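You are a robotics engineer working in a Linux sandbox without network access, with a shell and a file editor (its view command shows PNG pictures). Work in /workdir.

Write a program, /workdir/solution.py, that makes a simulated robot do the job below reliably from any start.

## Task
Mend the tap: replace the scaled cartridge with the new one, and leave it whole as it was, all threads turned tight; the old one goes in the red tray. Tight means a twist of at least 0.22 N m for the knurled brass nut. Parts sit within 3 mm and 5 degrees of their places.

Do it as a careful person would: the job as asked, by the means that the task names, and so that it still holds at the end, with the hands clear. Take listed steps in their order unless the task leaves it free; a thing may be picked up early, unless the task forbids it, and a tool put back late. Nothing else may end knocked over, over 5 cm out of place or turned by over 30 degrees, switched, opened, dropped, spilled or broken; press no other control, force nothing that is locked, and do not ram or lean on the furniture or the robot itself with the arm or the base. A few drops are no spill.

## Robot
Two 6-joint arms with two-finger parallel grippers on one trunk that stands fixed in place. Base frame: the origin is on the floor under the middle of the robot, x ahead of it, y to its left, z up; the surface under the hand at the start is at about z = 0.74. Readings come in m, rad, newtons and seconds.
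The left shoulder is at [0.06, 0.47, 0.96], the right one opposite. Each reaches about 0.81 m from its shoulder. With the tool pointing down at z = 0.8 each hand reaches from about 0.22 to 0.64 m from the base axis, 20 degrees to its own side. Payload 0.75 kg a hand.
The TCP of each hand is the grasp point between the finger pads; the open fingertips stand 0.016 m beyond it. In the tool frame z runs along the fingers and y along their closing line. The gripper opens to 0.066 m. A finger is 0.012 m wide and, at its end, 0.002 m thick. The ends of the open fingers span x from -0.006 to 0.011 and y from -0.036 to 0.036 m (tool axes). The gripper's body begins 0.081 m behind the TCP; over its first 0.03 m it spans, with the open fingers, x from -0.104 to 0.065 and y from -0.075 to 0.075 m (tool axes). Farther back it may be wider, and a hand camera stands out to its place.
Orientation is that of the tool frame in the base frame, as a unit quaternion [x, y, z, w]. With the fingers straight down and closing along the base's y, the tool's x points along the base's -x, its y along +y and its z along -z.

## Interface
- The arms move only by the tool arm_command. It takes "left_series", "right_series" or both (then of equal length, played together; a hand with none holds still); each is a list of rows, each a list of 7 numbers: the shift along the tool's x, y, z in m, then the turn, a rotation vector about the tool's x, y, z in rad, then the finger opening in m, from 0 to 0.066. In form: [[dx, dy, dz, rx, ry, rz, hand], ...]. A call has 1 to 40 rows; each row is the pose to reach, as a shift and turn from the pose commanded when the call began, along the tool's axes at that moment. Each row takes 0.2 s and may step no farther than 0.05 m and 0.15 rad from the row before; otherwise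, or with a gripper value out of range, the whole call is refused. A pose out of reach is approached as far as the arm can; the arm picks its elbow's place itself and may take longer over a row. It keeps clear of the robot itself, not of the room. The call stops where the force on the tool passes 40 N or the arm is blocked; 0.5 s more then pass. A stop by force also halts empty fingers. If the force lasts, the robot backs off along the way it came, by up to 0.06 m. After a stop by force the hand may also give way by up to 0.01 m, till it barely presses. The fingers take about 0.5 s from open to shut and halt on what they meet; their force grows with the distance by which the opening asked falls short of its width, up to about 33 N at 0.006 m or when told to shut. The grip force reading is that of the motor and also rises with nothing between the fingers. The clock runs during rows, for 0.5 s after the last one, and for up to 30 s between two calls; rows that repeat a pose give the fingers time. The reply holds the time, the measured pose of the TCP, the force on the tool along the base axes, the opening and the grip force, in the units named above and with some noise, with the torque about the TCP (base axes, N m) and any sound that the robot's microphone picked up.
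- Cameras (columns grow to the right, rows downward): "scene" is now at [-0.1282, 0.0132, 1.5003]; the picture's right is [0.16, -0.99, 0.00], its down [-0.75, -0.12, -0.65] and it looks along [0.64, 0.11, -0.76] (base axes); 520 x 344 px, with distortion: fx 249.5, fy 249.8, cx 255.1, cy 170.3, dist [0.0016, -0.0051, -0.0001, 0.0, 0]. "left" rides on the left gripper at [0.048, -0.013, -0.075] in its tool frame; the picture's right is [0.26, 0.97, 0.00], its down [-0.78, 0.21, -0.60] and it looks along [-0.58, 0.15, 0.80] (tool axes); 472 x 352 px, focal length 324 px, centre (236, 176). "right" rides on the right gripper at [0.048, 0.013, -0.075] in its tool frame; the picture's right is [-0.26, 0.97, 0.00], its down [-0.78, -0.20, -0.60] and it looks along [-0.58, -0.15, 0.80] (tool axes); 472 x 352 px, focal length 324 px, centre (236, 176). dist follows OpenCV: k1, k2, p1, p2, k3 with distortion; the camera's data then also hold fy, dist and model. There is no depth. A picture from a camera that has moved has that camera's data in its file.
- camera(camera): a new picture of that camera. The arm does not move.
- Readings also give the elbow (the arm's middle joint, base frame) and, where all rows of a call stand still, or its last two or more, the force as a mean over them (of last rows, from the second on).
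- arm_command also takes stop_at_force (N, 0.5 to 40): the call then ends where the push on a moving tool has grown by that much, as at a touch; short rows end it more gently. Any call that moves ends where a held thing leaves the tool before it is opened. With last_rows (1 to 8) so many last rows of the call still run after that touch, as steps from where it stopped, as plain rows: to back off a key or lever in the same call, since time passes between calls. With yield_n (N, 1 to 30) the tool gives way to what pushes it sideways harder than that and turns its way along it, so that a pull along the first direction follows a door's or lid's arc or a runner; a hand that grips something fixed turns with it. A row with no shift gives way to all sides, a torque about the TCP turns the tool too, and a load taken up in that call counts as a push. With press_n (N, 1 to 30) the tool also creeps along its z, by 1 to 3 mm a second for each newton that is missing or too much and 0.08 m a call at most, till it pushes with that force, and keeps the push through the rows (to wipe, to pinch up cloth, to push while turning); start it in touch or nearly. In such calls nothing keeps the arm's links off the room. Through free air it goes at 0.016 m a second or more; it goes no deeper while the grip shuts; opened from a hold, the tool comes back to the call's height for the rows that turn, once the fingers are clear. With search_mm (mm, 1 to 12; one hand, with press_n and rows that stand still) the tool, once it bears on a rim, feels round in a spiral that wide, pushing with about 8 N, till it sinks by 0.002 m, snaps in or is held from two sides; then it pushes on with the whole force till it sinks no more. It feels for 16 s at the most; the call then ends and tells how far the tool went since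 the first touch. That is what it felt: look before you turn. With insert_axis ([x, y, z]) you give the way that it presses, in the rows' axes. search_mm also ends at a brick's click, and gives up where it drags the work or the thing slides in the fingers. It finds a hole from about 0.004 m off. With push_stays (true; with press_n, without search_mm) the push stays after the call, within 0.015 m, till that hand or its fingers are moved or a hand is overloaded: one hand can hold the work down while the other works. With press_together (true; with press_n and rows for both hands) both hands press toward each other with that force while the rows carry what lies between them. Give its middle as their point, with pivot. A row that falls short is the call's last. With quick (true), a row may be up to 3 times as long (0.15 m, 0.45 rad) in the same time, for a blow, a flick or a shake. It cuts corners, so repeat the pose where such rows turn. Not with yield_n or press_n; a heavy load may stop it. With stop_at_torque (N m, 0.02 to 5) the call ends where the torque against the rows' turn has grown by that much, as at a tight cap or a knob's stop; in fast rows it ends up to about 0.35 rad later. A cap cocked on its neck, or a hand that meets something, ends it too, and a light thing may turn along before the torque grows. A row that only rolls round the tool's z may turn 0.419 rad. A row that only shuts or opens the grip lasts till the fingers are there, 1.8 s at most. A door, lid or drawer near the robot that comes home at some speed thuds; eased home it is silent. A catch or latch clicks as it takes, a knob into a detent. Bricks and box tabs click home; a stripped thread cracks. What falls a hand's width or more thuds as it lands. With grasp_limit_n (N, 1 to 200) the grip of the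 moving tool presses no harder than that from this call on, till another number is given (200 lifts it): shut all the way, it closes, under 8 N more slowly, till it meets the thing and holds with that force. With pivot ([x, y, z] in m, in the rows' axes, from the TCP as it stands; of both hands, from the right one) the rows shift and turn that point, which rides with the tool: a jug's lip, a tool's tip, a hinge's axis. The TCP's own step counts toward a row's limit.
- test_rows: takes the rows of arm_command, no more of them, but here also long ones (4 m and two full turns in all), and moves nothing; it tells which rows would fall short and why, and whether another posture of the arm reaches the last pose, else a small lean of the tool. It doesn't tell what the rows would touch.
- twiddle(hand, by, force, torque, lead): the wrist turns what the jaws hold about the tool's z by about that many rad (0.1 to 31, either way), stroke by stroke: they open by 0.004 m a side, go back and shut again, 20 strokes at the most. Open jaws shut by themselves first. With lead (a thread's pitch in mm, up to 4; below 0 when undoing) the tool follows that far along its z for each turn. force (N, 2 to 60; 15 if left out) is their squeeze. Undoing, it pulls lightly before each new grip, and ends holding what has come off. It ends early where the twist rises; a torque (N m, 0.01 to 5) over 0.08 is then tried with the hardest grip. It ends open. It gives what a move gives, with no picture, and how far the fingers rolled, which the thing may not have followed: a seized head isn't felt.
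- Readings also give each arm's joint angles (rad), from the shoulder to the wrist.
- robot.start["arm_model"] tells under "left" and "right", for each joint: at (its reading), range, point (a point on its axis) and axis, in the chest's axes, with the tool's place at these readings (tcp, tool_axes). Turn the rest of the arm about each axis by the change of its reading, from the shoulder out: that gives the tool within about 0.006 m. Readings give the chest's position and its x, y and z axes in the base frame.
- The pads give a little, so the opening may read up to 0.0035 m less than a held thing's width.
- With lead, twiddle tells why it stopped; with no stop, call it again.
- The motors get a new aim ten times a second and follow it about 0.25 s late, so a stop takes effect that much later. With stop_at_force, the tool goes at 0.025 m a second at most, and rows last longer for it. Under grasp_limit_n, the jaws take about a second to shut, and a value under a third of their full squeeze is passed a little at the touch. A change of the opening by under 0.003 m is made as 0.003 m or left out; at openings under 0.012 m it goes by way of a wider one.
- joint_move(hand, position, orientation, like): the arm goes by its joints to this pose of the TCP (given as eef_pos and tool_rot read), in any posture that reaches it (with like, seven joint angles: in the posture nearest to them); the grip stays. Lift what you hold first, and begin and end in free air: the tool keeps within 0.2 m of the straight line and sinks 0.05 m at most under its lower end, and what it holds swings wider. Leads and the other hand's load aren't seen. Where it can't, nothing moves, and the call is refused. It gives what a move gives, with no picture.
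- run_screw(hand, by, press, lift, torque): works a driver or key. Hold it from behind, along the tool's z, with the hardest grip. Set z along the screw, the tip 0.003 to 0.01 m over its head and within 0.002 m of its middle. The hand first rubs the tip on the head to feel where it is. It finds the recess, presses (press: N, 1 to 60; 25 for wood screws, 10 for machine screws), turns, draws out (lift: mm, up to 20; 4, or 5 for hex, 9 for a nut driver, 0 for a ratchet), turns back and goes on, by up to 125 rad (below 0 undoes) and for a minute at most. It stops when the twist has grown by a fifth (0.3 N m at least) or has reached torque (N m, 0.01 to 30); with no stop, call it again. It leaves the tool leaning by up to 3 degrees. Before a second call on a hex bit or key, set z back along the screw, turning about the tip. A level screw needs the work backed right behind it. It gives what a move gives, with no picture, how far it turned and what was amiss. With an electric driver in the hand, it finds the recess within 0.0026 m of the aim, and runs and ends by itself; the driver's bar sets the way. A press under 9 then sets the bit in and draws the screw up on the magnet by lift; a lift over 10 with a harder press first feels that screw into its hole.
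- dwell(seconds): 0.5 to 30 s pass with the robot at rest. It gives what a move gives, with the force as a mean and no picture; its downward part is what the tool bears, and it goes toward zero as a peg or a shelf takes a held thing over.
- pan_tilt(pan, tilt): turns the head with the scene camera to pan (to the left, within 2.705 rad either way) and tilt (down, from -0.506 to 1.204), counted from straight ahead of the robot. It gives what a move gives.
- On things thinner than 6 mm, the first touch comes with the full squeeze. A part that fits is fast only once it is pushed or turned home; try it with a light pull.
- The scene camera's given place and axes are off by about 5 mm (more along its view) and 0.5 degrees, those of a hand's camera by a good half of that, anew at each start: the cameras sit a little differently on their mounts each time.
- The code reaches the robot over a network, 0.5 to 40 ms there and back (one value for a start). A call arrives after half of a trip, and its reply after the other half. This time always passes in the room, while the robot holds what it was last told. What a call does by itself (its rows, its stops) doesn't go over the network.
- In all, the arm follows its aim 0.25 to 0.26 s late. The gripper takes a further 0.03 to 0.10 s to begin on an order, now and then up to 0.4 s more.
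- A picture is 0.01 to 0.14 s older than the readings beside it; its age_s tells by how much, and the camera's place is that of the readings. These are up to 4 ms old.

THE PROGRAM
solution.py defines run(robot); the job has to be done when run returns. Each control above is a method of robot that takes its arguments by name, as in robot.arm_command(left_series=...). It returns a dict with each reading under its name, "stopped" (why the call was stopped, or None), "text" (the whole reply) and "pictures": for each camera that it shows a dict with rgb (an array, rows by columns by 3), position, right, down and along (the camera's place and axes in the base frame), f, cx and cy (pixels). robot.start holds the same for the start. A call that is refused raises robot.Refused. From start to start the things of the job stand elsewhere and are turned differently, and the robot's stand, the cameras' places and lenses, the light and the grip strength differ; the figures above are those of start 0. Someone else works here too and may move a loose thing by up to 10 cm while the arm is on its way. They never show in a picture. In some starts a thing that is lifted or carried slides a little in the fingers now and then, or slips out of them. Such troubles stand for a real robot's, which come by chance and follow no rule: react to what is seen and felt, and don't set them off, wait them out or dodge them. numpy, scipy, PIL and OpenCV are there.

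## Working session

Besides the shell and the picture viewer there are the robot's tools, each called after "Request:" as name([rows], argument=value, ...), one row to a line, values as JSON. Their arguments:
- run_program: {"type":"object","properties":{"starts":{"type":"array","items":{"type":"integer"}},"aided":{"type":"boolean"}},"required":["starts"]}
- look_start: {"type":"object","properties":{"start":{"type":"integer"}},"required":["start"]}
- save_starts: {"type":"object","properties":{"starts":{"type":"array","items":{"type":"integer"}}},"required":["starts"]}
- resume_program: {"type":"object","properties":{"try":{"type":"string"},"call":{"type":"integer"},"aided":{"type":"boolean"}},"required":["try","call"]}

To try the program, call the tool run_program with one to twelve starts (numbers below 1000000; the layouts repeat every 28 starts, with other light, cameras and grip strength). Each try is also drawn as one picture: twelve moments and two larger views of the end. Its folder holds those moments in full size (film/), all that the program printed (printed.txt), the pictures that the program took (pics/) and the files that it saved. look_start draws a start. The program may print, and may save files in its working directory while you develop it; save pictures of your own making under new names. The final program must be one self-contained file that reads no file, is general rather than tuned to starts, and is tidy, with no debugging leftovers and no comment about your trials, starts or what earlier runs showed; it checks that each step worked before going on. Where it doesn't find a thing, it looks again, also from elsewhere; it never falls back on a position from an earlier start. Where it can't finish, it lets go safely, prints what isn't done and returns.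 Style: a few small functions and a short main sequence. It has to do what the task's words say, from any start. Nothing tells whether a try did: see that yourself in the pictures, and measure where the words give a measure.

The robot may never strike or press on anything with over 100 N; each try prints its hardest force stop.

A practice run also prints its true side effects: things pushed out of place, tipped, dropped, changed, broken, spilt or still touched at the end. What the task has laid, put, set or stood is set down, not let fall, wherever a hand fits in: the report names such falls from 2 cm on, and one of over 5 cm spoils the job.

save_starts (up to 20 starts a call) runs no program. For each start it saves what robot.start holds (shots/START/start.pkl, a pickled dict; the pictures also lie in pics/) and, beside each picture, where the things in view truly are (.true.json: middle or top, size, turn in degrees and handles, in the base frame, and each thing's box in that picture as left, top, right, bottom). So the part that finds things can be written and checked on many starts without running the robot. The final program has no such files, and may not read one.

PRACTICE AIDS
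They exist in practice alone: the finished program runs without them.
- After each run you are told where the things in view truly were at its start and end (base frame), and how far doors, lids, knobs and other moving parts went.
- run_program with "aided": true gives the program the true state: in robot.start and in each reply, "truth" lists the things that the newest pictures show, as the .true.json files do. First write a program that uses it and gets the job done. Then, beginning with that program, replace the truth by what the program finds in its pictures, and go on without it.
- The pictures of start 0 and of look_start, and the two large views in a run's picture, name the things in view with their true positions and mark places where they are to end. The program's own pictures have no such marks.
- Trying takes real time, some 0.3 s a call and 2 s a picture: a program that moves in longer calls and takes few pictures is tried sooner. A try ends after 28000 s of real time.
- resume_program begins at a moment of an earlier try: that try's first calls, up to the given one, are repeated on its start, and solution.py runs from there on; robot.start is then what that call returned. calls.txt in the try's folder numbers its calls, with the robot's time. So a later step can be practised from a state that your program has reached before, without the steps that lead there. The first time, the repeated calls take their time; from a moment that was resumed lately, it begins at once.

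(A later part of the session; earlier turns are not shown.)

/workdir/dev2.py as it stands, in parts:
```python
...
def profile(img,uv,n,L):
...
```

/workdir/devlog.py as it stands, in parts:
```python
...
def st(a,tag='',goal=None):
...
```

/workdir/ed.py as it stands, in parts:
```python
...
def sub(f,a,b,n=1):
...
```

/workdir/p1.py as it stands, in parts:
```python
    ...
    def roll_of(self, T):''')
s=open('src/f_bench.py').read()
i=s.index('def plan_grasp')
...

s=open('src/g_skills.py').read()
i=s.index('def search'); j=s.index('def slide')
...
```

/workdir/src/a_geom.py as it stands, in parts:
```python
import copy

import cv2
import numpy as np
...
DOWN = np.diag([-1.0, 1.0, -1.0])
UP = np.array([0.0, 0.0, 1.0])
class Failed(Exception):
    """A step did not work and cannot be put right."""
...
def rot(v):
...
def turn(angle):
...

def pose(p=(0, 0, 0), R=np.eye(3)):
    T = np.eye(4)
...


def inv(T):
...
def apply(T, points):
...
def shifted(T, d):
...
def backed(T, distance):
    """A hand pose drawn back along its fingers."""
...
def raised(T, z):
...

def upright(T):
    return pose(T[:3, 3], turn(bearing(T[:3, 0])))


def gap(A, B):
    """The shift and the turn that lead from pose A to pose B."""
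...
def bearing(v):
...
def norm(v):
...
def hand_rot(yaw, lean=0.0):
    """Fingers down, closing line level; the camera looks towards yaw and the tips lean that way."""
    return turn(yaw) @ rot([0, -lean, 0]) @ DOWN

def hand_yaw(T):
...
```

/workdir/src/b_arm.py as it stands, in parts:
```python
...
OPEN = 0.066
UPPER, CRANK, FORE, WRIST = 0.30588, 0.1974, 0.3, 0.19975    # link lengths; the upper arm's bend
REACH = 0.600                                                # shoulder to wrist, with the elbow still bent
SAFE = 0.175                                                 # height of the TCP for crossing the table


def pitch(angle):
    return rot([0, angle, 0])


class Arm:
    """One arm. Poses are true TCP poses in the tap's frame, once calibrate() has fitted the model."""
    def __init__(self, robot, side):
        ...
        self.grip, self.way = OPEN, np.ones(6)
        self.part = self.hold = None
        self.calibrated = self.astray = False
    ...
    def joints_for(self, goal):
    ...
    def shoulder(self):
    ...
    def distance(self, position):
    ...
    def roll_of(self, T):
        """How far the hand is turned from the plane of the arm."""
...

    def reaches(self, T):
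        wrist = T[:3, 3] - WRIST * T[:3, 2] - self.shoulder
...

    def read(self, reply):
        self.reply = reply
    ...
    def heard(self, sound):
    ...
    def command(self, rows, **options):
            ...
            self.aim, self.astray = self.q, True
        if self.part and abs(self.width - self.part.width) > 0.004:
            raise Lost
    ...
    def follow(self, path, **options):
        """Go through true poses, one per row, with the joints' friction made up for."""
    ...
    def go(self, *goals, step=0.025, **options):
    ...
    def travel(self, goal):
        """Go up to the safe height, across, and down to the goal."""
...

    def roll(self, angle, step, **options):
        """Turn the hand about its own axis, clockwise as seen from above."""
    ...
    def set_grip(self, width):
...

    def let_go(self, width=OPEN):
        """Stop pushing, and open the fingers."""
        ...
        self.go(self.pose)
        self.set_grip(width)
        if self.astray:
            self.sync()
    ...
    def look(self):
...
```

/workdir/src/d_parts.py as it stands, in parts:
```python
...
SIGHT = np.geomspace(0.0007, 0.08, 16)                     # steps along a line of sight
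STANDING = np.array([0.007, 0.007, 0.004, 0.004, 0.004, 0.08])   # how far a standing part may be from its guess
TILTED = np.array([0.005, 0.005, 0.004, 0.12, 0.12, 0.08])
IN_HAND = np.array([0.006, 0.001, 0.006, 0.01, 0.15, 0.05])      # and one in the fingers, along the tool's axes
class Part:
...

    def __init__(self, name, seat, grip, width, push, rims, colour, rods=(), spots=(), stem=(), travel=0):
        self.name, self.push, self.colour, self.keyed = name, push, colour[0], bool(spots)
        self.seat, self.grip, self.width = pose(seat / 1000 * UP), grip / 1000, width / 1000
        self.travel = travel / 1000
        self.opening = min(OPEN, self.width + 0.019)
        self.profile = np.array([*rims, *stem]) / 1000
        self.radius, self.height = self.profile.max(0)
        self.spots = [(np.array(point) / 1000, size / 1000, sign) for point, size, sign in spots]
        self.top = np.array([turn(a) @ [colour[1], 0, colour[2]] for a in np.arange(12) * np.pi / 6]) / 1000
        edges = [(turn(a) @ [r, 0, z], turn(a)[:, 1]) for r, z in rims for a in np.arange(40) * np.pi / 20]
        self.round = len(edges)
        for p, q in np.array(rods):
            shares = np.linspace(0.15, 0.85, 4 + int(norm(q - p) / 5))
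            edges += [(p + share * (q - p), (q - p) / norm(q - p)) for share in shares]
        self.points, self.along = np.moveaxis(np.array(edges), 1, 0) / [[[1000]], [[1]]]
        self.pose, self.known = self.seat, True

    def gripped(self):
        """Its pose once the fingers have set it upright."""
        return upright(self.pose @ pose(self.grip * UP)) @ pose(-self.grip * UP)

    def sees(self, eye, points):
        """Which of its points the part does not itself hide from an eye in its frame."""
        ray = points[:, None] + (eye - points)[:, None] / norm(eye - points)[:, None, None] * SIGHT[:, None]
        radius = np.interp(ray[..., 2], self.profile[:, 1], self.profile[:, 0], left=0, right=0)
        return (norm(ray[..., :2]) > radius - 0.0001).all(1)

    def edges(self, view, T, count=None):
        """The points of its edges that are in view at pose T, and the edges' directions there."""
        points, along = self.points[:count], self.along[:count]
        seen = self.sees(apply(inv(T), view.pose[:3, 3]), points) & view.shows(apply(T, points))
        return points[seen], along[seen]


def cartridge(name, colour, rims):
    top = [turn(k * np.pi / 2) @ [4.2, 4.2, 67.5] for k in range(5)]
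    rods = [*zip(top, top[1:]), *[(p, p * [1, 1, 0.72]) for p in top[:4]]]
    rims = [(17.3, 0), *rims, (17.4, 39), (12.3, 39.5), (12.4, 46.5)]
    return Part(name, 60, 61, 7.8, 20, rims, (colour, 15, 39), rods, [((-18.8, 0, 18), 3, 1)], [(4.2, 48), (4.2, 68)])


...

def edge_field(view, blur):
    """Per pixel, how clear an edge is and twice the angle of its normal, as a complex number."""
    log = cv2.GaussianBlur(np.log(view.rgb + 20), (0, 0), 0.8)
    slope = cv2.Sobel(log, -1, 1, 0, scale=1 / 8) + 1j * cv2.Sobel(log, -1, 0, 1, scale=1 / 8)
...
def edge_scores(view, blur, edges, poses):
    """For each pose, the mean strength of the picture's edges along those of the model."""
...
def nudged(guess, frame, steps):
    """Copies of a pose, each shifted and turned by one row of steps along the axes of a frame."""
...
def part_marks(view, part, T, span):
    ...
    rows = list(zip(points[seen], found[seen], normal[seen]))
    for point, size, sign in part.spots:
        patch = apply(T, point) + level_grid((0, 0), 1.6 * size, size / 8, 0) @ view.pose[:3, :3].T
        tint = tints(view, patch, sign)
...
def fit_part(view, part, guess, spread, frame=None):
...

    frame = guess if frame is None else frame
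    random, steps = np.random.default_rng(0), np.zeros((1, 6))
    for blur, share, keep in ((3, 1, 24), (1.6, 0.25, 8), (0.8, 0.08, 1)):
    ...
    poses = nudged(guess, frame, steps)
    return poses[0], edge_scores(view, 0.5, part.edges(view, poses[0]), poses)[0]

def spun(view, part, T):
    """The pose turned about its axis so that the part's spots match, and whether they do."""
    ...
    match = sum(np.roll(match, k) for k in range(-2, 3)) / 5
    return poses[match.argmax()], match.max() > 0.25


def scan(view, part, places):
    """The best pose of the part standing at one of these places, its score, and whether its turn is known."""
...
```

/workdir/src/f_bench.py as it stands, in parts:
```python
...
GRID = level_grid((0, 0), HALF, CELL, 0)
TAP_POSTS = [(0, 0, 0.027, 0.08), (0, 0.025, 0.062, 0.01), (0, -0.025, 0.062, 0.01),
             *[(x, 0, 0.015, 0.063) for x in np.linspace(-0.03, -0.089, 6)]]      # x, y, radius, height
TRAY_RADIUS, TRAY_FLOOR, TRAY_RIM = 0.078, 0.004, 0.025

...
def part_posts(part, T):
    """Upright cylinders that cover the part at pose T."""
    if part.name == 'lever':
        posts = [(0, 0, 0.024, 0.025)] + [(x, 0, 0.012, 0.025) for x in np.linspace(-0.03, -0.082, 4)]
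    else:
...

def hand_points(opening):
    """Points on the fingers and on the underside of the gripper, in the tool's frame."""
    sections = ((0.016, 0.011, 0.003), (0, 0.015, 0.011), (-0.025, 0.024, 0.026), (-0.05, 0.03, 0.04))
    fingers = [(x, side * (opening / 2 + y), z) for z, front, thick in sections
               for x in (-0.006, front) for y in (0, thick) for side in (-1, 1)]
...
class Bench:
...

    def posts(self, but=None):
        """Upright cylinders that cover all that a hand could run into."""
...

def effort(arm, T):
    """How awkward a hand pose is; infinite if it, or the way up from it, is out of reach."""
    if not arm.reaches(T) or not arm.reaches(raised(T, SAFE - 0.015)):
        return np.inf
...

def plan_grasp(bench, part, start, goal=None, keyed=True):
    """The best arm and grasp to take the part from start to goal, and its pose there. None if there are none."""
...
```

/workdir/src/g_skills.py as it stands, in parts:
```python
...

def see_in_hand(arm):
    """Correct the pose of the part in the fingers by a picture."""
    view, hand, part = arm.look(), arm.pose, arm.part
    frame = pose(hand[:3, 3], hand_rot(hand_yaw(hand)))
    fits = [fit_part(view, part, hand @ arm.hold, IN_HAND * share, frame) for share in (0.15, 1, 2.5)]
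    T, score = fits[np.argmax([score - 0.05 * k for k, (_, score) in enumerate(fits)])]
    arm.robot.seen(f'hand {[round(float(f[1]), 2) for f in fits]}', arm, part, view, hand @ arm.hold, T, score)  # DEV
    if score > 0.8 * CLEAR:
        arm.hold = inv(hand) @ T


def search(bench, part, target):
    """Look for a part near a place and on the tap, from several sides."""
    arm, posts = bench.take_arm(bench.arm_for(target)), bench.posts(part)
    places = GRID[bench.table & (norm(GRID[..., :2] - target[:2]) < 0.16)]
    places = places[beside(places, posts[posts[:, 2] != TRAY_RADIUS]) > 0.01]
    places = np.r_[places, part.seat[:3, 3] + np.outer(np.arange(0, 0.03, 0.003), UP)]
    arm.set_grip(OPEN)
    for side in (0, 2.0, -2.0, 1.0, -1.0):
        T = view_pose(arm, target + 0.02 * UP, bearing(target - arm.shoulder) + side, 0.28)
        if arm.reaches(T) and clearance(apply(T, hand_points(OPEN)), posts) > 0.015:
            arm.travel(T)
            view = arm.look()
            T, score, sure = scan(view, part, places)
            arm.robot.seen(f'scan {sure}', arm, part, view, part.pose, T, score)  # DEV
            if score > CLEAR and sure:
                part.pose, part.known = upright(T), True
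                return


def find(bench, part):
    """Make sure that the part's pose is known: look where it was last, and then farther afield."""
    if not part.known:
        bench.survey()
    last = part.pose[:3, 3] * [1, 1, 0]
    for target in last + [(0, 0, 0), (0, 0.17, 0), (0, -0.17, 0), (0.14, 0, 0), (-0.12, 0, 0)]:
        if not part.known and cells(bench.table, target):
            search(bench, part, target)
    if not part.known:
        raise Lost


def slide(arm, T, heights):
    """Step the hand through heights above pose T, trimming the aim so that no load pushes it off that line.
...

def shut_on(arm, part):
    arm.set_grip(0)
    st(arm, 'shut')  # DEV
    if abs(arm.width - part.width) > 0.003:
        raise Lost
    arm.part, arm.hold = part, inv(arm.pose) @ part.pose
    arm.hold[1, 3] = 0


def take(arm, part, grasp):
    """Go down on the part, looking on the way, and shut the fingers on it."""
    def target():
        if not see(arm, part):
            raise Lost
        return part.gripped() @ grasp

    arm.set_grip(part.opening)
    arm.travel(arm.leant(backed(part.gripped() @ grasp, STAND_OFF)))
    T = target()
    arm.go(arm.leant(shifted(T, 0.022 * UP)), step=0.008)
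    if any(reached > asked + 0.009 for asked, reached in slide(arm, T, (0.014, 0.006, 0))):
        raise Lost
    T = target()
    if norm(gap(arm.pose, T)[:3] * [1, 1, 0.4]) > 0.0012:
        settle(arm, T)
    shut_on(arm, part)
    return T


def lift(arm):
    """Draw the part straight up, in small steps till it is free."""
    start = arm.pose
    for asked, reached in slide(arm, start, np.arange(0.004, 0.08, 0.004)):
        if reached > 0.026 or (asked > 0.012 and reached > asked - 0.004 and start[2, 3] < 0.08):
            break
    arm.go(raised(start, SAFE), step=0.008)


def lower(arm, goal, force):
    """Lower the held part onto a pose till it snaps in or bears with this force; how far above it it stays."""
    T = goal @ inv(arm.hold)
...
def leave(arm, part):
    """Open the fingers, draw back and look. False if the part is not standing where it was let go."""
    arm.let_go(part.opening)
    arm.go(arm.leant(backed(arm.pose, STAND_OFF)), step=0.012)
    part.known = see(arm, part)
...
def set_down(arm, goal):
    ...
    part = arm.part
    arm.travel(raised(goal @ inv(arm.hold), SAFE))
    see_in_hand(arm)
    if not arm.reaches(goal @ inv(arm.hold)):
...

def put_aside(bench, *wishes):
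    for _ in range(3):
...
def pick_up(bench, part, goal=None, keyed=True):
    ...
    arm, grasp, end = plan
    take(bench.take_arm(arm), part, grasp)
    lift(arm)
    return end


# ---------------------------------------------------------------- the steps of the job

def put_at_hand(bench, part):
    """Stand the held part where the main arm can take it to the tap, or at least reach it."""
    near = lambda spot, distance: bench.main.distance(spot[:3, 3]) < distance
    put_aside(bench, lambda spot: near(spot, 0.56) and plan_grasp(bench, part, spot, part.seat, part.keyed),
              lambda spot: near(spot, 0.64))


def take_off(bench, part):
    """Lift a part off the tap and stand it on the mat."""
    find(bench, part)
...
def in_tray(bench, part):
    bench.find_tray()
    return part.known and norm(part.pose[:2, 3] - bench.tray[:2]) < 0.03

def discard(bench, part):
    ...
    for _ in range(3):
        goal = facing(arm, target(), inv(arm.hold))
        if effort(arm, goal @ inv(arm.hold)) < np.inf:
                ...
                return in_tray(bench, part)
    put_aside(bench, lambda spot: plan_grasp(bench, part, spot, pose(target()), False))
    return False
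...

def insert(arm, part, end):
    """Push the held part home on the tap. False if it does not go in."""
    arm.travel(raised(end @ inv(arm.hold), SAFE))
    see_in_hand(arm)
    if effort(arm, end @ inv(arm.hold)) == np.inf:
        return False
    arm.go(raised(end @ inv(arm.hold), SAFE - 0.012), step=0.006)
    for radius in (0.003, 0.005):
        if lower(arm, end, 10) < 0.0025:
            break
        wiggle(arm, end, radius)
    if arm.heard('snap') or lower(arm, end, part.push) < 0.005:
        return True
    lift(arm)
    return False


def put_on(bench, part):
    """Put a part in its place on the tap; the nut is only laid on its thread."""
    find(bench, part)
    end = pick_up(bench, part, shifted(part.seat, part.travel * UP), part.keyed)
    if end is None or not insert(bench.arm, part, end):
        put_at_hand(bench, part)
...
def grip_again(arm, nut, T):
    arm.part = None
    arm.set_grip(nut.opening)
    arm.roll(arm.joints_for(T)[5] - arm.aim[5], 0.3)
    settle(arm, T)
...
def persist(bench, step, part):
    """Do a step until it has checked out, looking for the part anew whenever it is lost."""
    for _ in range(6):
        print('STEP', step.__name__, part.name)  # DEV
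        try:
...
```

```bash
cd /workdir && cat > p2.py <<'EOF'
from ed import sub
def between(f,a,b,new):
    s=open(f).read(); i=s.index(a); j=s.index(b,i) if b else len(s); open(f,'w').write(s[:i]+new+s[j:])
# ---- geometry
sub('a_','''def upright(T):''','''def tipped(T):
    """0 for a part that stands, 1 if it lies on its side and 2 if it is upside down."""
    return int(T[2, 2] < 0.7) + int(T[2, 2] < -0.7)


def upright(T):''')
sub('b_','''def pitch(angle):
    return rot([0, angle, 0])


''','')
sub('a_','''def pose(p=''','''def pitch(angle):
    return rot([0, angle, 0])


def pose(p=''')
sub('a_','return turn(yaw) @ rot([0, -lean, 0]) @ DOWN','return turn(yaw) @ pitch(-lean) @ DOWN')
# ---- arm
sub('b_','''SAFE = 0.175                                                 # height of the TCP for crossing the table
''','''SAFE, HOVER = 0.195, 0.16                                    # heights of the TCP: to cross the table, just over the tap
''')
between('src/b_arm.py','    def reaches(self, T):','    def read(self','''    def stretch(self, T):
        return norm(T[:3, 3] - WRIST * T[:3, 2] - self.shoulder)

    def reaches(self, T):
        """Whether the arm can take the pose with its joints well within their ranges and its wrist bent."""
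        if not 0.2 < self.stretch(T) < REACH:
            return False
        roll, (swing, bend, spin) = self.roll_of(T), self.joints_for(T)[3:]
        return abs(swing) < 1.9 and 0.35 < bend < 2.1 and max(abs(roll), abs(spin)) < 2.9 and abs(spin + roll) < 2

    def leant(self, T, pivot=None):
        """The pose, leant back about the TCP or a given point until it is near enough."""
        pivot = T[:3, 3] if pivot is None else pivot
        across = np.cross(pivot - self.shoulder, UP)
        for lean in np.arange(0, 1, 0.02):
            option = pose(pivot, rot(lean * across / norm(across))) @ shifted(T, -pivot)
            if self.stretch(option) < REACH:
                return option
        return T

''')
sub('b_','''        if self.part and abs(self.width - self.part.width) > 0.004:''','''        if self.part and self.width < self.held_width - 0.004:''')
sub('b_','self.part = self.hold = None','self.part = self.hold = self.held_width = None')
sub('b_','''    def roll(self, angle''','''    def hover(self, T):
        self.travel(self.leant(raised(T, SAFE)))

    def circle(self, T, radius):
        """Go round a pose and end at it; this frees a part that binds or is caught on a rim."""
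        self.follow([shifted(T, turn(k * np.pi / 5) @ [radius, 0, 0]) for k in range(11)] + [T])

    def roll(self, angle''')
sub('b_','''    def let_go(self, width=OPEN):''','''    def let_go(self):''')
sub('b_','''        self.set_grip(width)
        if self.astray:''','''        self.set_grip(self.grip or opening(self.width))
        if self.astray:''')
sub('b_','''class Arm:''','''def opening(width):
    return min(OPEN, width + 0.019)


class Arm:''')
# ---- parts
between('src/d_parts.py','    def __init__(self, name','def cartridge','''    def __init__(self, name, seat, grip, width, push, rims, colour, rods=(), spots=(), stem=(), travel=0):
        self.name, self.push, self.colour, self.keyed = name, push, colour[0], bool(spots)
        self.seat, self.grip, self.width = pose(seat / 1000 * UP), grip / 1000, width / 1000
        self.travel = travel / 1000
        self.profile = np.array([*rims, *stem]) / 1000
        self.radius, self.height = self.profile.max(0)
        self.wall = self.profile[self.profile[:, 0] > self.radius - 0.0005, 1].max()
        self.middle = rims[-1][1] / 2000 * UP
        self.spots = [(np.array(point) / 1000, size / 1000, sign) for point, size, sign in spots]
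        self.top = np.array([turn(a) @ [colour[1], 0, colour[2]] for a in np.arange(12) * np.pi / 6]) / 1000
        edges = [(turn(a) @ [r, 0, z], turn(a)[:, 1]) for r, z in rims for a in np.arange(40) * np.pi / 20]
        self.round = len(edges)
        for p, q in np.array(rods):
            shares = np.linspace(0.15, 0.85, 4 + int(norm(q - p) / 5))
            edges += [(p + share * (q - p), (q - p) / norm(q - p)) for share in shares]
        self.points, self.along = np.moveaxis(np.array(edges), 1, 0) / [[[1000]], [[1]]]
        self.pose, self.known = self.seat, True

    def span(self, T):
        """Its width in the fingers when it is taken from pose T: a fallen part is held by its body."""
        return 2 * self.radius if tipped(T) else self.width

    def gripped(self):
        """Its pose once the fingers have shut on it."""
        return self.pose if tipped(self.pose) else upright(self.pose @ pose(self.grip * UP)) @ pose(-self.grip * UP)

    def resting(self, place, R):
        """Its pose with orientation R, with its middle over a place and its lowest point at that height."""
        return pose(place - np.r_[(R @ self.middle)[:2], (self.points @ R[2]).min()], R)

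    def fits_at(self, T):
        """Whether it can be at pose T without being sunk into the table or the tap."""
        middle = apply(T, self.middle)
        return middle[2] > self.middle[2] + self.seat[2, 3] - 0.008 if norm(middle[:2]) < 0.035 else middle[2] > 0.004

    def sees(self, eye, points):
        """Which of its points the part does not itself hide from an eye in its frame."""
        ray = points[:, None] + (eye - points)[:, None] / norm(eye - points)[:, None, None] * SIGHT[:, None]
        radius = np.interp(ray[..., 2], self.profile[:, 1], self.profile[:, 0], left=0, right=0)
        return (norm(ray[..., :2]) > radius - 0.0001).all(1)

    def edges(self, view, T, rims_only=False):
        """The points of its edges that are in view at pose T, and the edges' directions there."""
        eye = apply(inv(T), view.pose[:3, 3])
        count = self.round if rims_only or tipped(T) else None
        points, along = self.points[:count], self.along[:count]
        if tipped(T):
            flanks = bearing(eye) + np.arccos(min(1, self.radius / norm(eye[:2]))) * np.array([-1, 1])
            outline = [turn(a) @ [self.radius, 0, z * self.wall] for a in flanks for z in np.linspace(0.1, 0.9, 12)]
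            points, along = np.r_[points, outline], np.r_[along, [UP] * len(outline)]
        seen = self.sees(eye, points) & view.shows(apply(T, points))
        return points[seen], along[seen]


''')
sub('d_','''def edge_field(view, blur):
    """Per pixel, how clear an edge is and twice the angle of its normal, as a complex number."""
''','''@functools.lru_cache(maxsize=8)
def edge_field(view, blur):
    """Per pixel, how clear an edge is and twice the angle of its normal, as a complex number."""
''')
sub('a_','import copy\n','import copy\nimport functools\n')
sub('d_','    for point, size, sign in part.spots:\n        patch','    for point, size, sign in () if tipped(T) else part.spots:\n        patch')
sub('d_','    frame = guess if frame is None else frame\n','    frame = pose(apply(guess, tipped(guess) * part.middle * (tipped(guess) == 1))) if frame is None else frame\n')
sub('d_','pose(apply(guess, tipped(guess) * part.middle * (tipped(guess) == 1)))','pose(apply(guess, part.middle))')
sub('d_','''    return poses[0], edge_scores(view, 0.5, part.edges(view, poses[0]), poses)[0]''','''    return poses[0], edge_scores(view, 0.5, part.edges(view, poses[0]), poses)[0] * part.fits_at(poses[0])''')
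sub('d_','''    return poses[match.argmax()], match.max() > 0.25''','''    return poses[match.argmax()], match.max() > 0.25 or tipped(T)''')
between('src/d_parts.py','def scan(',None,'''def ways_to_rest(part, places):
    """Orientations in which the part can have come to rest, each with the places of its foot."""
    ways = [np.eye(3)] + [pitch(np.pi)] * (part.name in ('nut', 'shroud'))
    ways += [turn(a) @ pitch(np.pi / 2) for a in np.arange(36) * np.pi / 18 if part.name != 'lever']
    rests = [(R, places + part.resting(np.zeros(3), R)[:3, 3]) for R in ways]
    column = np.vstack([level_grid((0, 0), 0.004, 0.004, z).reshape(-1, 3) for z in np.arange(0, 0.03, 0.003)])
    leans = [np.eye(3)] + [rot(turn(k * np.pi / 4) @ [lean, 0, 0]) for lean in (0.2, 0.4) for k in range(8)]
    return rests + [(R, part.seat[:3, 3] + column + part.middle - R @ part.middle) for R in leans]


def scan(view, part, places):
    """The best pose of the part at one of these places or on the tap, its score, and whether its turn is known."""
    guesses, best = [], (None, 0, False)
    for R, feet in ways_to_rest(part, places):
        ring = R @ part.middle + part.top * [1, 1, 0] if tipped(R) else part.top @ R.T
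        feet = feet[view.shows(feet + R @ part.middle)]
        feet = feet[part.colour(view.colours(view.project(feet[:, None] + ring))).mean(1) > 0.4]
        if len(feet):
            edges = part.edges(view, pose(view.pose[:3, 3] + 0.25 * view.pose[:3, 2], R), rims_only=True)
            scores = edge_scores(view, 1.5, edges, nudged(pose(R=R), np.eye(4), np.c_[feet, 0 * feet]))
            for _ in range(2):
                guesses.append((scores.max(), pose(feet[scores.argmax()], R)))
                scores[norm(feet - feet[scores.argmax()]) < 0.02] = -1
    guesses.sort(key=lambda guess: -guess[0])
    for kind in range(3):
        for T in [T for _, T in guesses if tipped(T) == kind][:4]:
            T, sure = spun(view, part, fit_part(view, part, spun(view, part, T)[0], TILTED if on_tap(T) else STANDING)[0])
            T, score = fit_part(view, part, T, STANDING / 2)
            best = max(best, (T, score - 0.04 * bool(kind), sure), key=lambda found: found[1])
    return best


''')
# ---- bench
sub('f_','''TAP_POSTS = [(0, 0, 0.027, 0.08), (0, 0.025, 0.062, 0.01), (0, -0.025, 0.062, 0.01),
             *[(x, 0, 0.015, 0.063) for x in np.linspace(-0.03, -0.089, 6)]]      # x, y, radius, height
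''','''BODY = [(0, 0, 0.027, 0.08)]                                                      # posts: x, y, radius, height
SPOUT = [(x, 0, 0.015, 0.063) for x in np.linspace(-0.03, -0.089, 6)]
PLINTH = [(0, y, 0.062, BOARD[2]) for y in (-0.025, 0.025)]
''')
sub('f_','''    if part.name == 'lever':
        posts =''','''    if tipped(T):
        return np.array([[*apply(T, part.middle)[:2], 0.045, 0.055]])
    if part.name == 'lever':
        posts =''')
sub('f_','def hand_points(opening):','def hand_points(width):')
sub('f_','side * (opening / 2 + y)','side * (opening(width) / 2 + y)')
between('src/f_bench.py','    def posts(self','def effort(','''    def in_tray(self, points):
        return self.tray is not None and norm(points[..., :2] - self.tray[:2]) < 0.045

    def others(self, but):
        return np.vstack([BODY, self.leaflet, *[part_posts(part, part.pose) for part in self.parts if part is not but]])

    def posts(self, but):
        """Upright cylinders that cover all that a hand could run into on its way to a part."""
        tray = [] if self.tray is None or self.in_tray(but.pose[:3, 3]) else [(*self.tray[:2], TRAY_RADIUS, TRAY_RIM)]
        return np.vstack([SPOUT + PLINTH + tray, self.others(but)])

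    def places(self, part, middle):
        """Points on the mat, the board or the tray's floor where a part could be, around a given one."""
        places = GRID[self.table & (norm(GRID[..., :2] - middle[:2]) < 0.16)]
        places[:, 2] = BOARD[2] * (np.abs(places) < BOARD).all(1) + TRAY_FLOOR * self.in_tray(places)
        return places[beside(places, self.others(part)) > 0.01]


def facing(arm, part, place, grasp, side=0.0, quarters=0):
    """The held part's pose at a place, tipped by some quarter turns, with the hand pointing away from its shoulder."""
    lean = np.arctan2(-grasp[2, 0], -grasp[2, 2]) + quarters * np.pi / 2
    return part.resting(place, hand_rot(bearing(place - arm.shoulder) + side, lean) @ grasp[:3, :3].T)


def grasps(part, start, most_lean):
    """Hand poses in the part's frame that hold it, each with a cost. Those that can raise a fallen part cost least."""
    if tipped(start):
        for lean in (0.9, -0.65, 0, 0.4):
            for yaw in bearing(start[:3, 2]) + np.arange(0, 6.2, np.pi if tipped(start) == 1 else np.pi / 8):
                R = hand_rot(yaw, lean)
                grasp = inv(start) @ pose(apply(start, part.middle) - 0.008 * R[:, 2], R)
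                yield grasp, 2.0 * (np.arccos(-grasp[2, 2]) > tipped(start) * np.pi / 2 - 0.6) + 0.2 * abs(lean)
        return
    yaws = {'lever': [0, 0.5, -0.5, np.pi, 2.64, -2.64]}.get(part.name, np.arange(16) * np.pi / 8)
    for lean in np.arange(0, most_lean, 0.05):
        for yaw in yaws[::4] if 'cartridge' in part.name else yaws:
            R = hand_rot(yaw, lean)
            yield pose((part.grip + 0.005 * np.sin(lean)) * UP - 0.006 * R[:, 2], R), 2 * lean + 0.1 * (yaw != 0)


''')
sub('f_','raised(T, SAFE - 0.015)','raised(T, HOVER)')
between('src/f_bench.py','def plan_grasp',None,'''def plan_grasp(bench, part, start, goal=None, keyed=True, limit=np.inf):
    """The best arm and grasp to take the part from start to goal, and its pose there. None if there are none."""
    posts, hand, best = bench.posts(part), hand_points(part.span(start)), (limit, None)
    at_tap = on_tap(start) or goal is not None and on_tap(goal)
    for arm in [bench.main] if at_tap else [bench.main, bench.helper]:
        for grasp, cost in grasps(part, start, most_lean(part, start, goal)):
            cost += 1.1 * (arm is bench.helper)
            if cost < best[0] and (cost := cost + effort(arm, start @ grasp)) < best[0]:
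                room = clearance(apply(start @ grasp, hand), posts)
                cost += 60 * max(0, 0.012 - room) if room > 0.001 else np.inf
                ends = [goal] if keyed or goal is None else [goal, facing(arm, part, goal[:3, 3], grasp)]
                for k, end in enumerate(ends):
                    total = cost + 0.15 * k + (0 if end is None else effort(arm, end @ grasp))
                    best = min(best, (total, (arm, grasp, end)), key=lambda option: option[0])
    return best[1]


def free_spots(bench, arm, margin):
    """Poses on the bare mat for the held part, as nearly upright as the grasp allows, the handiest first."""
    part, grasp, posts = arm.part, inv(arm.hold), bench.posts(arm.part)
    lean = np.arctan2(-grasp[2, 0], -grasp[2, 2])
    quarters = next(k for k in (0, 1, -1, 2, -2) if -0.75 < lean + k * np.pi / 2 < 1.02)
    places, hand = GRID[::3, ::3].reshape(-1, 3), hand_points(arm.width)
    room, out = np.minimum(cells(bench.room, places), beside(places, posts)), arm.distance(places)
    shared = np.maximum(*[other.distance(places) for other in bench.arms]) < 0.63
    cost = norm(places) - 4 * np.minimum(room, 0.065) + 2 * np.maximum(0, np.abs(out - 0.44) - 0.08) + 0.05 * shared
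    for k in np.argsort(cost):
        for side in (0, 0.6, -0.6, 1.3, -1.3, 2.1, -2.1) if room[k] > part.radius + 0.008 and 0.27 < out[k] < 0.75 else ():
            spot = facing(arm, part, places[k], grasp, side, quarters)
            if effort(arm, spot @ grasp) < np.inf:
                points, own = apply(spot @ grasp, hand), part_posts(part, spot)
                if ((cells(bench.room, own) - own[:, 2]).min() > 0.6 * margin
                        and cells(bench.room, points[points[:, 2] < 0.06]).min(initial=1) > 0.2 * margin
                        and min(clearance(points, posts), beside(own, posts).min() - part.radius) > margin):
                    yield spot


def plan_spot(bench, arm, wishes):
    """The handiest free spot that meets one of the wishes, taken in their order, or else any."""
    for wish in (*wishes, lambda spot: True):
        for margin in (0.025, 0.012):
            for spot in free_spots(bench, arm, margin):
                if plan_grasp(bench, arm.part, spot, limit=1) if tipped(spot) else wish(spot):
                    return spot
    raise Failed(f'there is no room on the table for the {arm.part.name}')


''')
# ---- skills
between('src/g_skills.py','def see_in_hand','def slide','''def see_in_hand(arm):
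    """Correct the pose of the part in the fingers by a picture; it may have slid or swung. False if it is not seen."""
    view, hand, part = arm.look(), arm.pose, arm.part
    frame = pose(hand[:3, 3] + 0.006 * hand[:3, 2], hand_rot(hand_yaw(hand)))
    fits = [fit_part(view, part, hand @ arm.hold, IN_HAND * share, frame) for share in (0.15, 1, 2.5)]
    if max(score for _, score in fits) < CLEAR:
        swings = np.outer(np.r_[-5:0, 1:6], [0, 0, 0, 0, 0.33, 0]) + [0, 0, 0.006, 0, 0, 0]
        fits += [fit_part(view, part, T, IN_HAND * 1.8, frame) for T in nudged(hand @ arm.hold, frame, swings)]
    T, score = fits[np.argmax([score - 0.05 * min(k, 3) for k, (_, score) in enumerate(fits)])]
    arm.robot.seen(f'hand {[round(float(f[1]), 2) for f in fits]}', arm, part, view, hand @ arm.hold, T, score)  # DEV
    if score > 0.8 * CLEAR:
        arm.hold = inv(hand) @ T
    return score > 0.8 * CLEAR


def search(bench, part, target):
    """Look for a part near a place and on the tap, from several sides."""
    arm = bench.take_arm(bench.arm_for(target))
    arm.set_grip(OPEN)
    for side in (0, 2.0, -2.0, 1.0, -1.0):
        T = view_pose(arm, target + 0.02 * UP, bearing(target - arm.shoulder) + side, 0.28)
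        if arm.reaches(T) and clearance(apply(T, hand_points(OPEN)), bench.posts(part)) > 0.015:
            arm.travel(T)
            view = arm.look()
            T, score, sure = scan(view, part, bench.places(part, target))
            arm.robot.seen(f'scan {sure}', arm, part, view, part.pose, T, score)  # DEV
            if score > CLEAR and sure:
                part.pose, part.known = T, True
                return


def locate(bench, part):
    """Make sure that the part's pose is known: look where it was last, and then farther afield."""
    if not part.known:
        bench.survey()
    last = part.pose[:3, 3] * [1, 1, 0]
    for target in last + [(0, 0, 0), (0, 0.17, 0), (0, -0.17, 0), (0.14, 0, 0), (-0.12, 0, 0), (0, 0.32, 0), (0, -0.32, 0)]:
        if not part.known and cells(bench.table, target):
            search(bench, part, target)
    if not part.known:
        raise Failed(f'the {part.name} is not to be found')


''')
between('src/g_skills.py','def shut_on','def put_aside','''def shut_on(arm, part):
    arm.set_grip(0)
    st(arm, 'shut')  # DEV
    if abs(arm.width - part.span(part.pose)) > 0.003:
        raise Lost
    arm.part, arm.hold, arm.held_width = part, inv(arm.pose) @ part.pose, arm.width
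    arm.hold[1, 3] = 0


def take(arm, part, grasp):
    """Go down on the part, looking on the way, and shut the fingers on it."""
    def target():
        if not see(arm, part):
            raise Lost
        return part.gripped() @ grasp

    arm.set_grip(opening(part.span(part.pose)))
    arm.travel(arm.leant(backed(part.gripped() @ grasp, STAND_OFF)))
    T = target()
    arm.go(arm.leant(shifted(T, 0.022 * UP)), step=0.008)
    if any(reached > asked + 0.009 for asked, reached in slide(arm, T, (0.014, 0.006, 0))):
        raise Lost
    T = target()
    if norm(gap(arm.pose, T)[:3] * [1, 1, 0.4]) > 0.0012:
        settle(arm, T)
    shut_on(arm, part)
    return T


def clear_spout(arm):
    """Slide a part that stands close by the spout out from under it."""
    middle = apply(arm.pose @ arm.hold, arm.part.middle)
    away = (middle - [np.clip(middle[0], SPOUT[-1][0], 0), 0, 0]) * [1, 1, 0]
    lack = SPOUT[-1][2] + arm.part.radius + 0.014 - norm(away)
    if lack > 0 and middle[2] < 0.05:
        arm.go(shifted(arm.pose, away / norm(away) * lack + 0.002 * UP), step=0.004)


def lift(arm):
    """Draw the part straight up. As long as it binds, circle the hand under a slowly growing pull."""
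    start, height, lead = arm.pose, 0, 0.009
    for _ in range(16):
        T = shifted(start, (height + lead) * UP)
        arm.circle(T, 0.008) if lead > 0.01 else arm.follow([T])
        gain = arm.pose[2, 3] - start[2, 3] - height
        st(arm, f'  slide {(height + lead) * 1000:.0f} lift', start)  # DEV
        height, lead = height + gain, min(lead + 0.004 * (gain < 0.003), 0.029)
        if height > (0.026 if start[2, 3] > 0.08 else 0.012):
            arm.go(raised(shifted(start, height * UP), HOVER), step=0.008)
            return
    raise Lost


def lower(arm, goal, force):
    """Lower the held part onto a pose till it snaps in or bears with this force; how far above it it stays."""
    T = goal @ inv(arm.hold)
    before = arm.pose[2, 3] - T[2, 3]
    heights = np.r_[np.arange(before - 0.008, 0.016, -0.008), np.arange(min(before - 0.003, 0.013), -0.035, -0.003)]
    for asked, reached in slide(arm, T, heights):
        if (arm.heard('snap') or arm.reply['stopped'] or reached - asked > 0.0014 * force + 0.006
                or arm.force[2] > force + 6 * (before - reached > 0.001)):
            break
        before = reached
    return reached


def leave(arm, part):
    """Open the fingers, draw back and look. False if the part is not where it was let go."""
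    arm.let_go()
    arm.go(arm.leant(backed(arm.pose, STAND_OFF)), step=0.012)
    part.known = see(arm, part)
    arm.hover(arm.pose)
    return part.known


def set_down(arm, goal):
    """Put the held part on the table or in the tray. False if it is still held."""
    part = arm.part
    arm.hover(goal @ inv(arm.hold))
    hold, seen = arm.hold, see_in_hand(arm)
    T = goal @ inv(arm.hold)
    if norm(gap(hold, arm.hold)[3:]) > 0.25 or not arm.reaches(T):
        return False
    arm.go(shifted(T, (0.022 if seen else 0.06) * UP), step=0.015)
    if lower(arm, goal, 8) > 0.009 and seen:
        lift(arm)
        return False
    part.pose = shifted(goal, gap(T, arm.pose)[:3])
    leave(arm, part)
    return True


''')
sub('g_','''    take(bench.take_arm(arm), part, grasp)
    lift(arm)
    return end

''','''    take(bench.take_arm(arm), part, grasp)
    clear_spout(arm)
    lift(arm)
    return end


def find(bench, part):
    """Make sure that the part's pose is known; if it has fallen over, raise it by quarter turns."""
    locate(bench, part)
    if tipped(part.pose):
        pick_up(bench, part)
        put_aside(bench)
        part.known = False
        raise Lost

''')
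sub('g_','''    bench.find_tray()
    return part.known and norm(part.pose[:2, 3] - bench.tray[:2]) < 0.03''','''    bench.find_tray()
    return part.known and bench.in_tray(apply(part.pose, part.middle))''')
sub('g_','''    find(bench, part)
    if in_tray(bench, part):
        return True
''','''    locate(bench, part)
    if in_tray(bench, part):
        return True
    find(bench, part)
''')
sub('g_','goal = facing(arm, target(), inv(arm.hold))','goal = facing(arm, part, target(), inv(arm.hold))')
sub('g_','''            arm.travel(raised(goal @ inv(arm.hold), SAFE))
            bench.find_tray()''','''            arm.hover(goal @ inv(arm.hold))
            bench.find_tray()''')
sub('g_','''    put_aside(bench, lambda spot: plan_grasp(bench, part, spot, pose(target()), False))''',
'''    onward = lambda limit: lambda spot: plan_grasp(bench, part, spot, pose(target()), False, limit)
    put_aside(bench, onward(1.5), onward(np.inf))''')
between('src/g_skills.py','def insert','def put_on','''def insert(arm, part, end):
    """Push the held part home on the tap. False if it does not go in."""
    arm.hover(end @ inv(arm.hold))
    if not see_in_hand(arm):
        return False
    T = end @ inv(arm.hold)
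    if effort(arm, T) == np.inf or T[2, 2] > -0.96:
        return False
    arm.go(raised(T, HOVER + 0.012), raised(T, HOVER + 0.003), step=0.008)
    for radius in (0.003, 0.005):
        above = lower(arm, end, 10)
        if above < 0.0025:
            break
        arm.circle(shifted(T, (above - 0.004) * UP), radius)
        st(arm, 'wiggle', T)  # DEV
    if arm.heard('snap') or lower(arm, end, part.push if above < 0.025 else 10) < 0.005:
        return True
    lift(arm)
    return False


''')
sub('g_','''    arm.part = None
    arm.set_grip(nut.opening)
''','''    arm.part = None
    arm.set_grip(OPEN)
''',0)
sub('g_','''            arm.let_go(part.opening)
            arm.travel(arm.leant(raised(arm.pose, SAFE)))''','''            arm.let_go()
            arm.hover(arm.pose)''')
sub('g_','for _ in range(6):\n        print','for _ in range(8):\n        print')
EOF
python3 p2.py && python3 mk.py exp3.py && grep -n "opening\|SAFE" src/*.py | cut -c1-160
```

```text
src/b_arm.py:7:SAFE, HOVER = 0.195, 0.16                                    # heights of the TCP: to cross the table, just over the tap
src/b_arm.py:10:def opening(width):
src/b_arm.py:169:        up, over = (self.leant(raised(T, SAFE)) for T in (self.pose, goal))
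src/b_arm.py:176:        self.travel(self.leant(raised(T, SAFE)))
src/b_arm.py:201:        self.set_grip(self.grip or opening(self.width))
src/f_bench.py:42:    fingers = [(x, side * (opening(width) / 2 + y), z) for z, front, thick in sections
src/g_skills.py:98:    arm.set_grip(opening(part.span(part.pose)))
```

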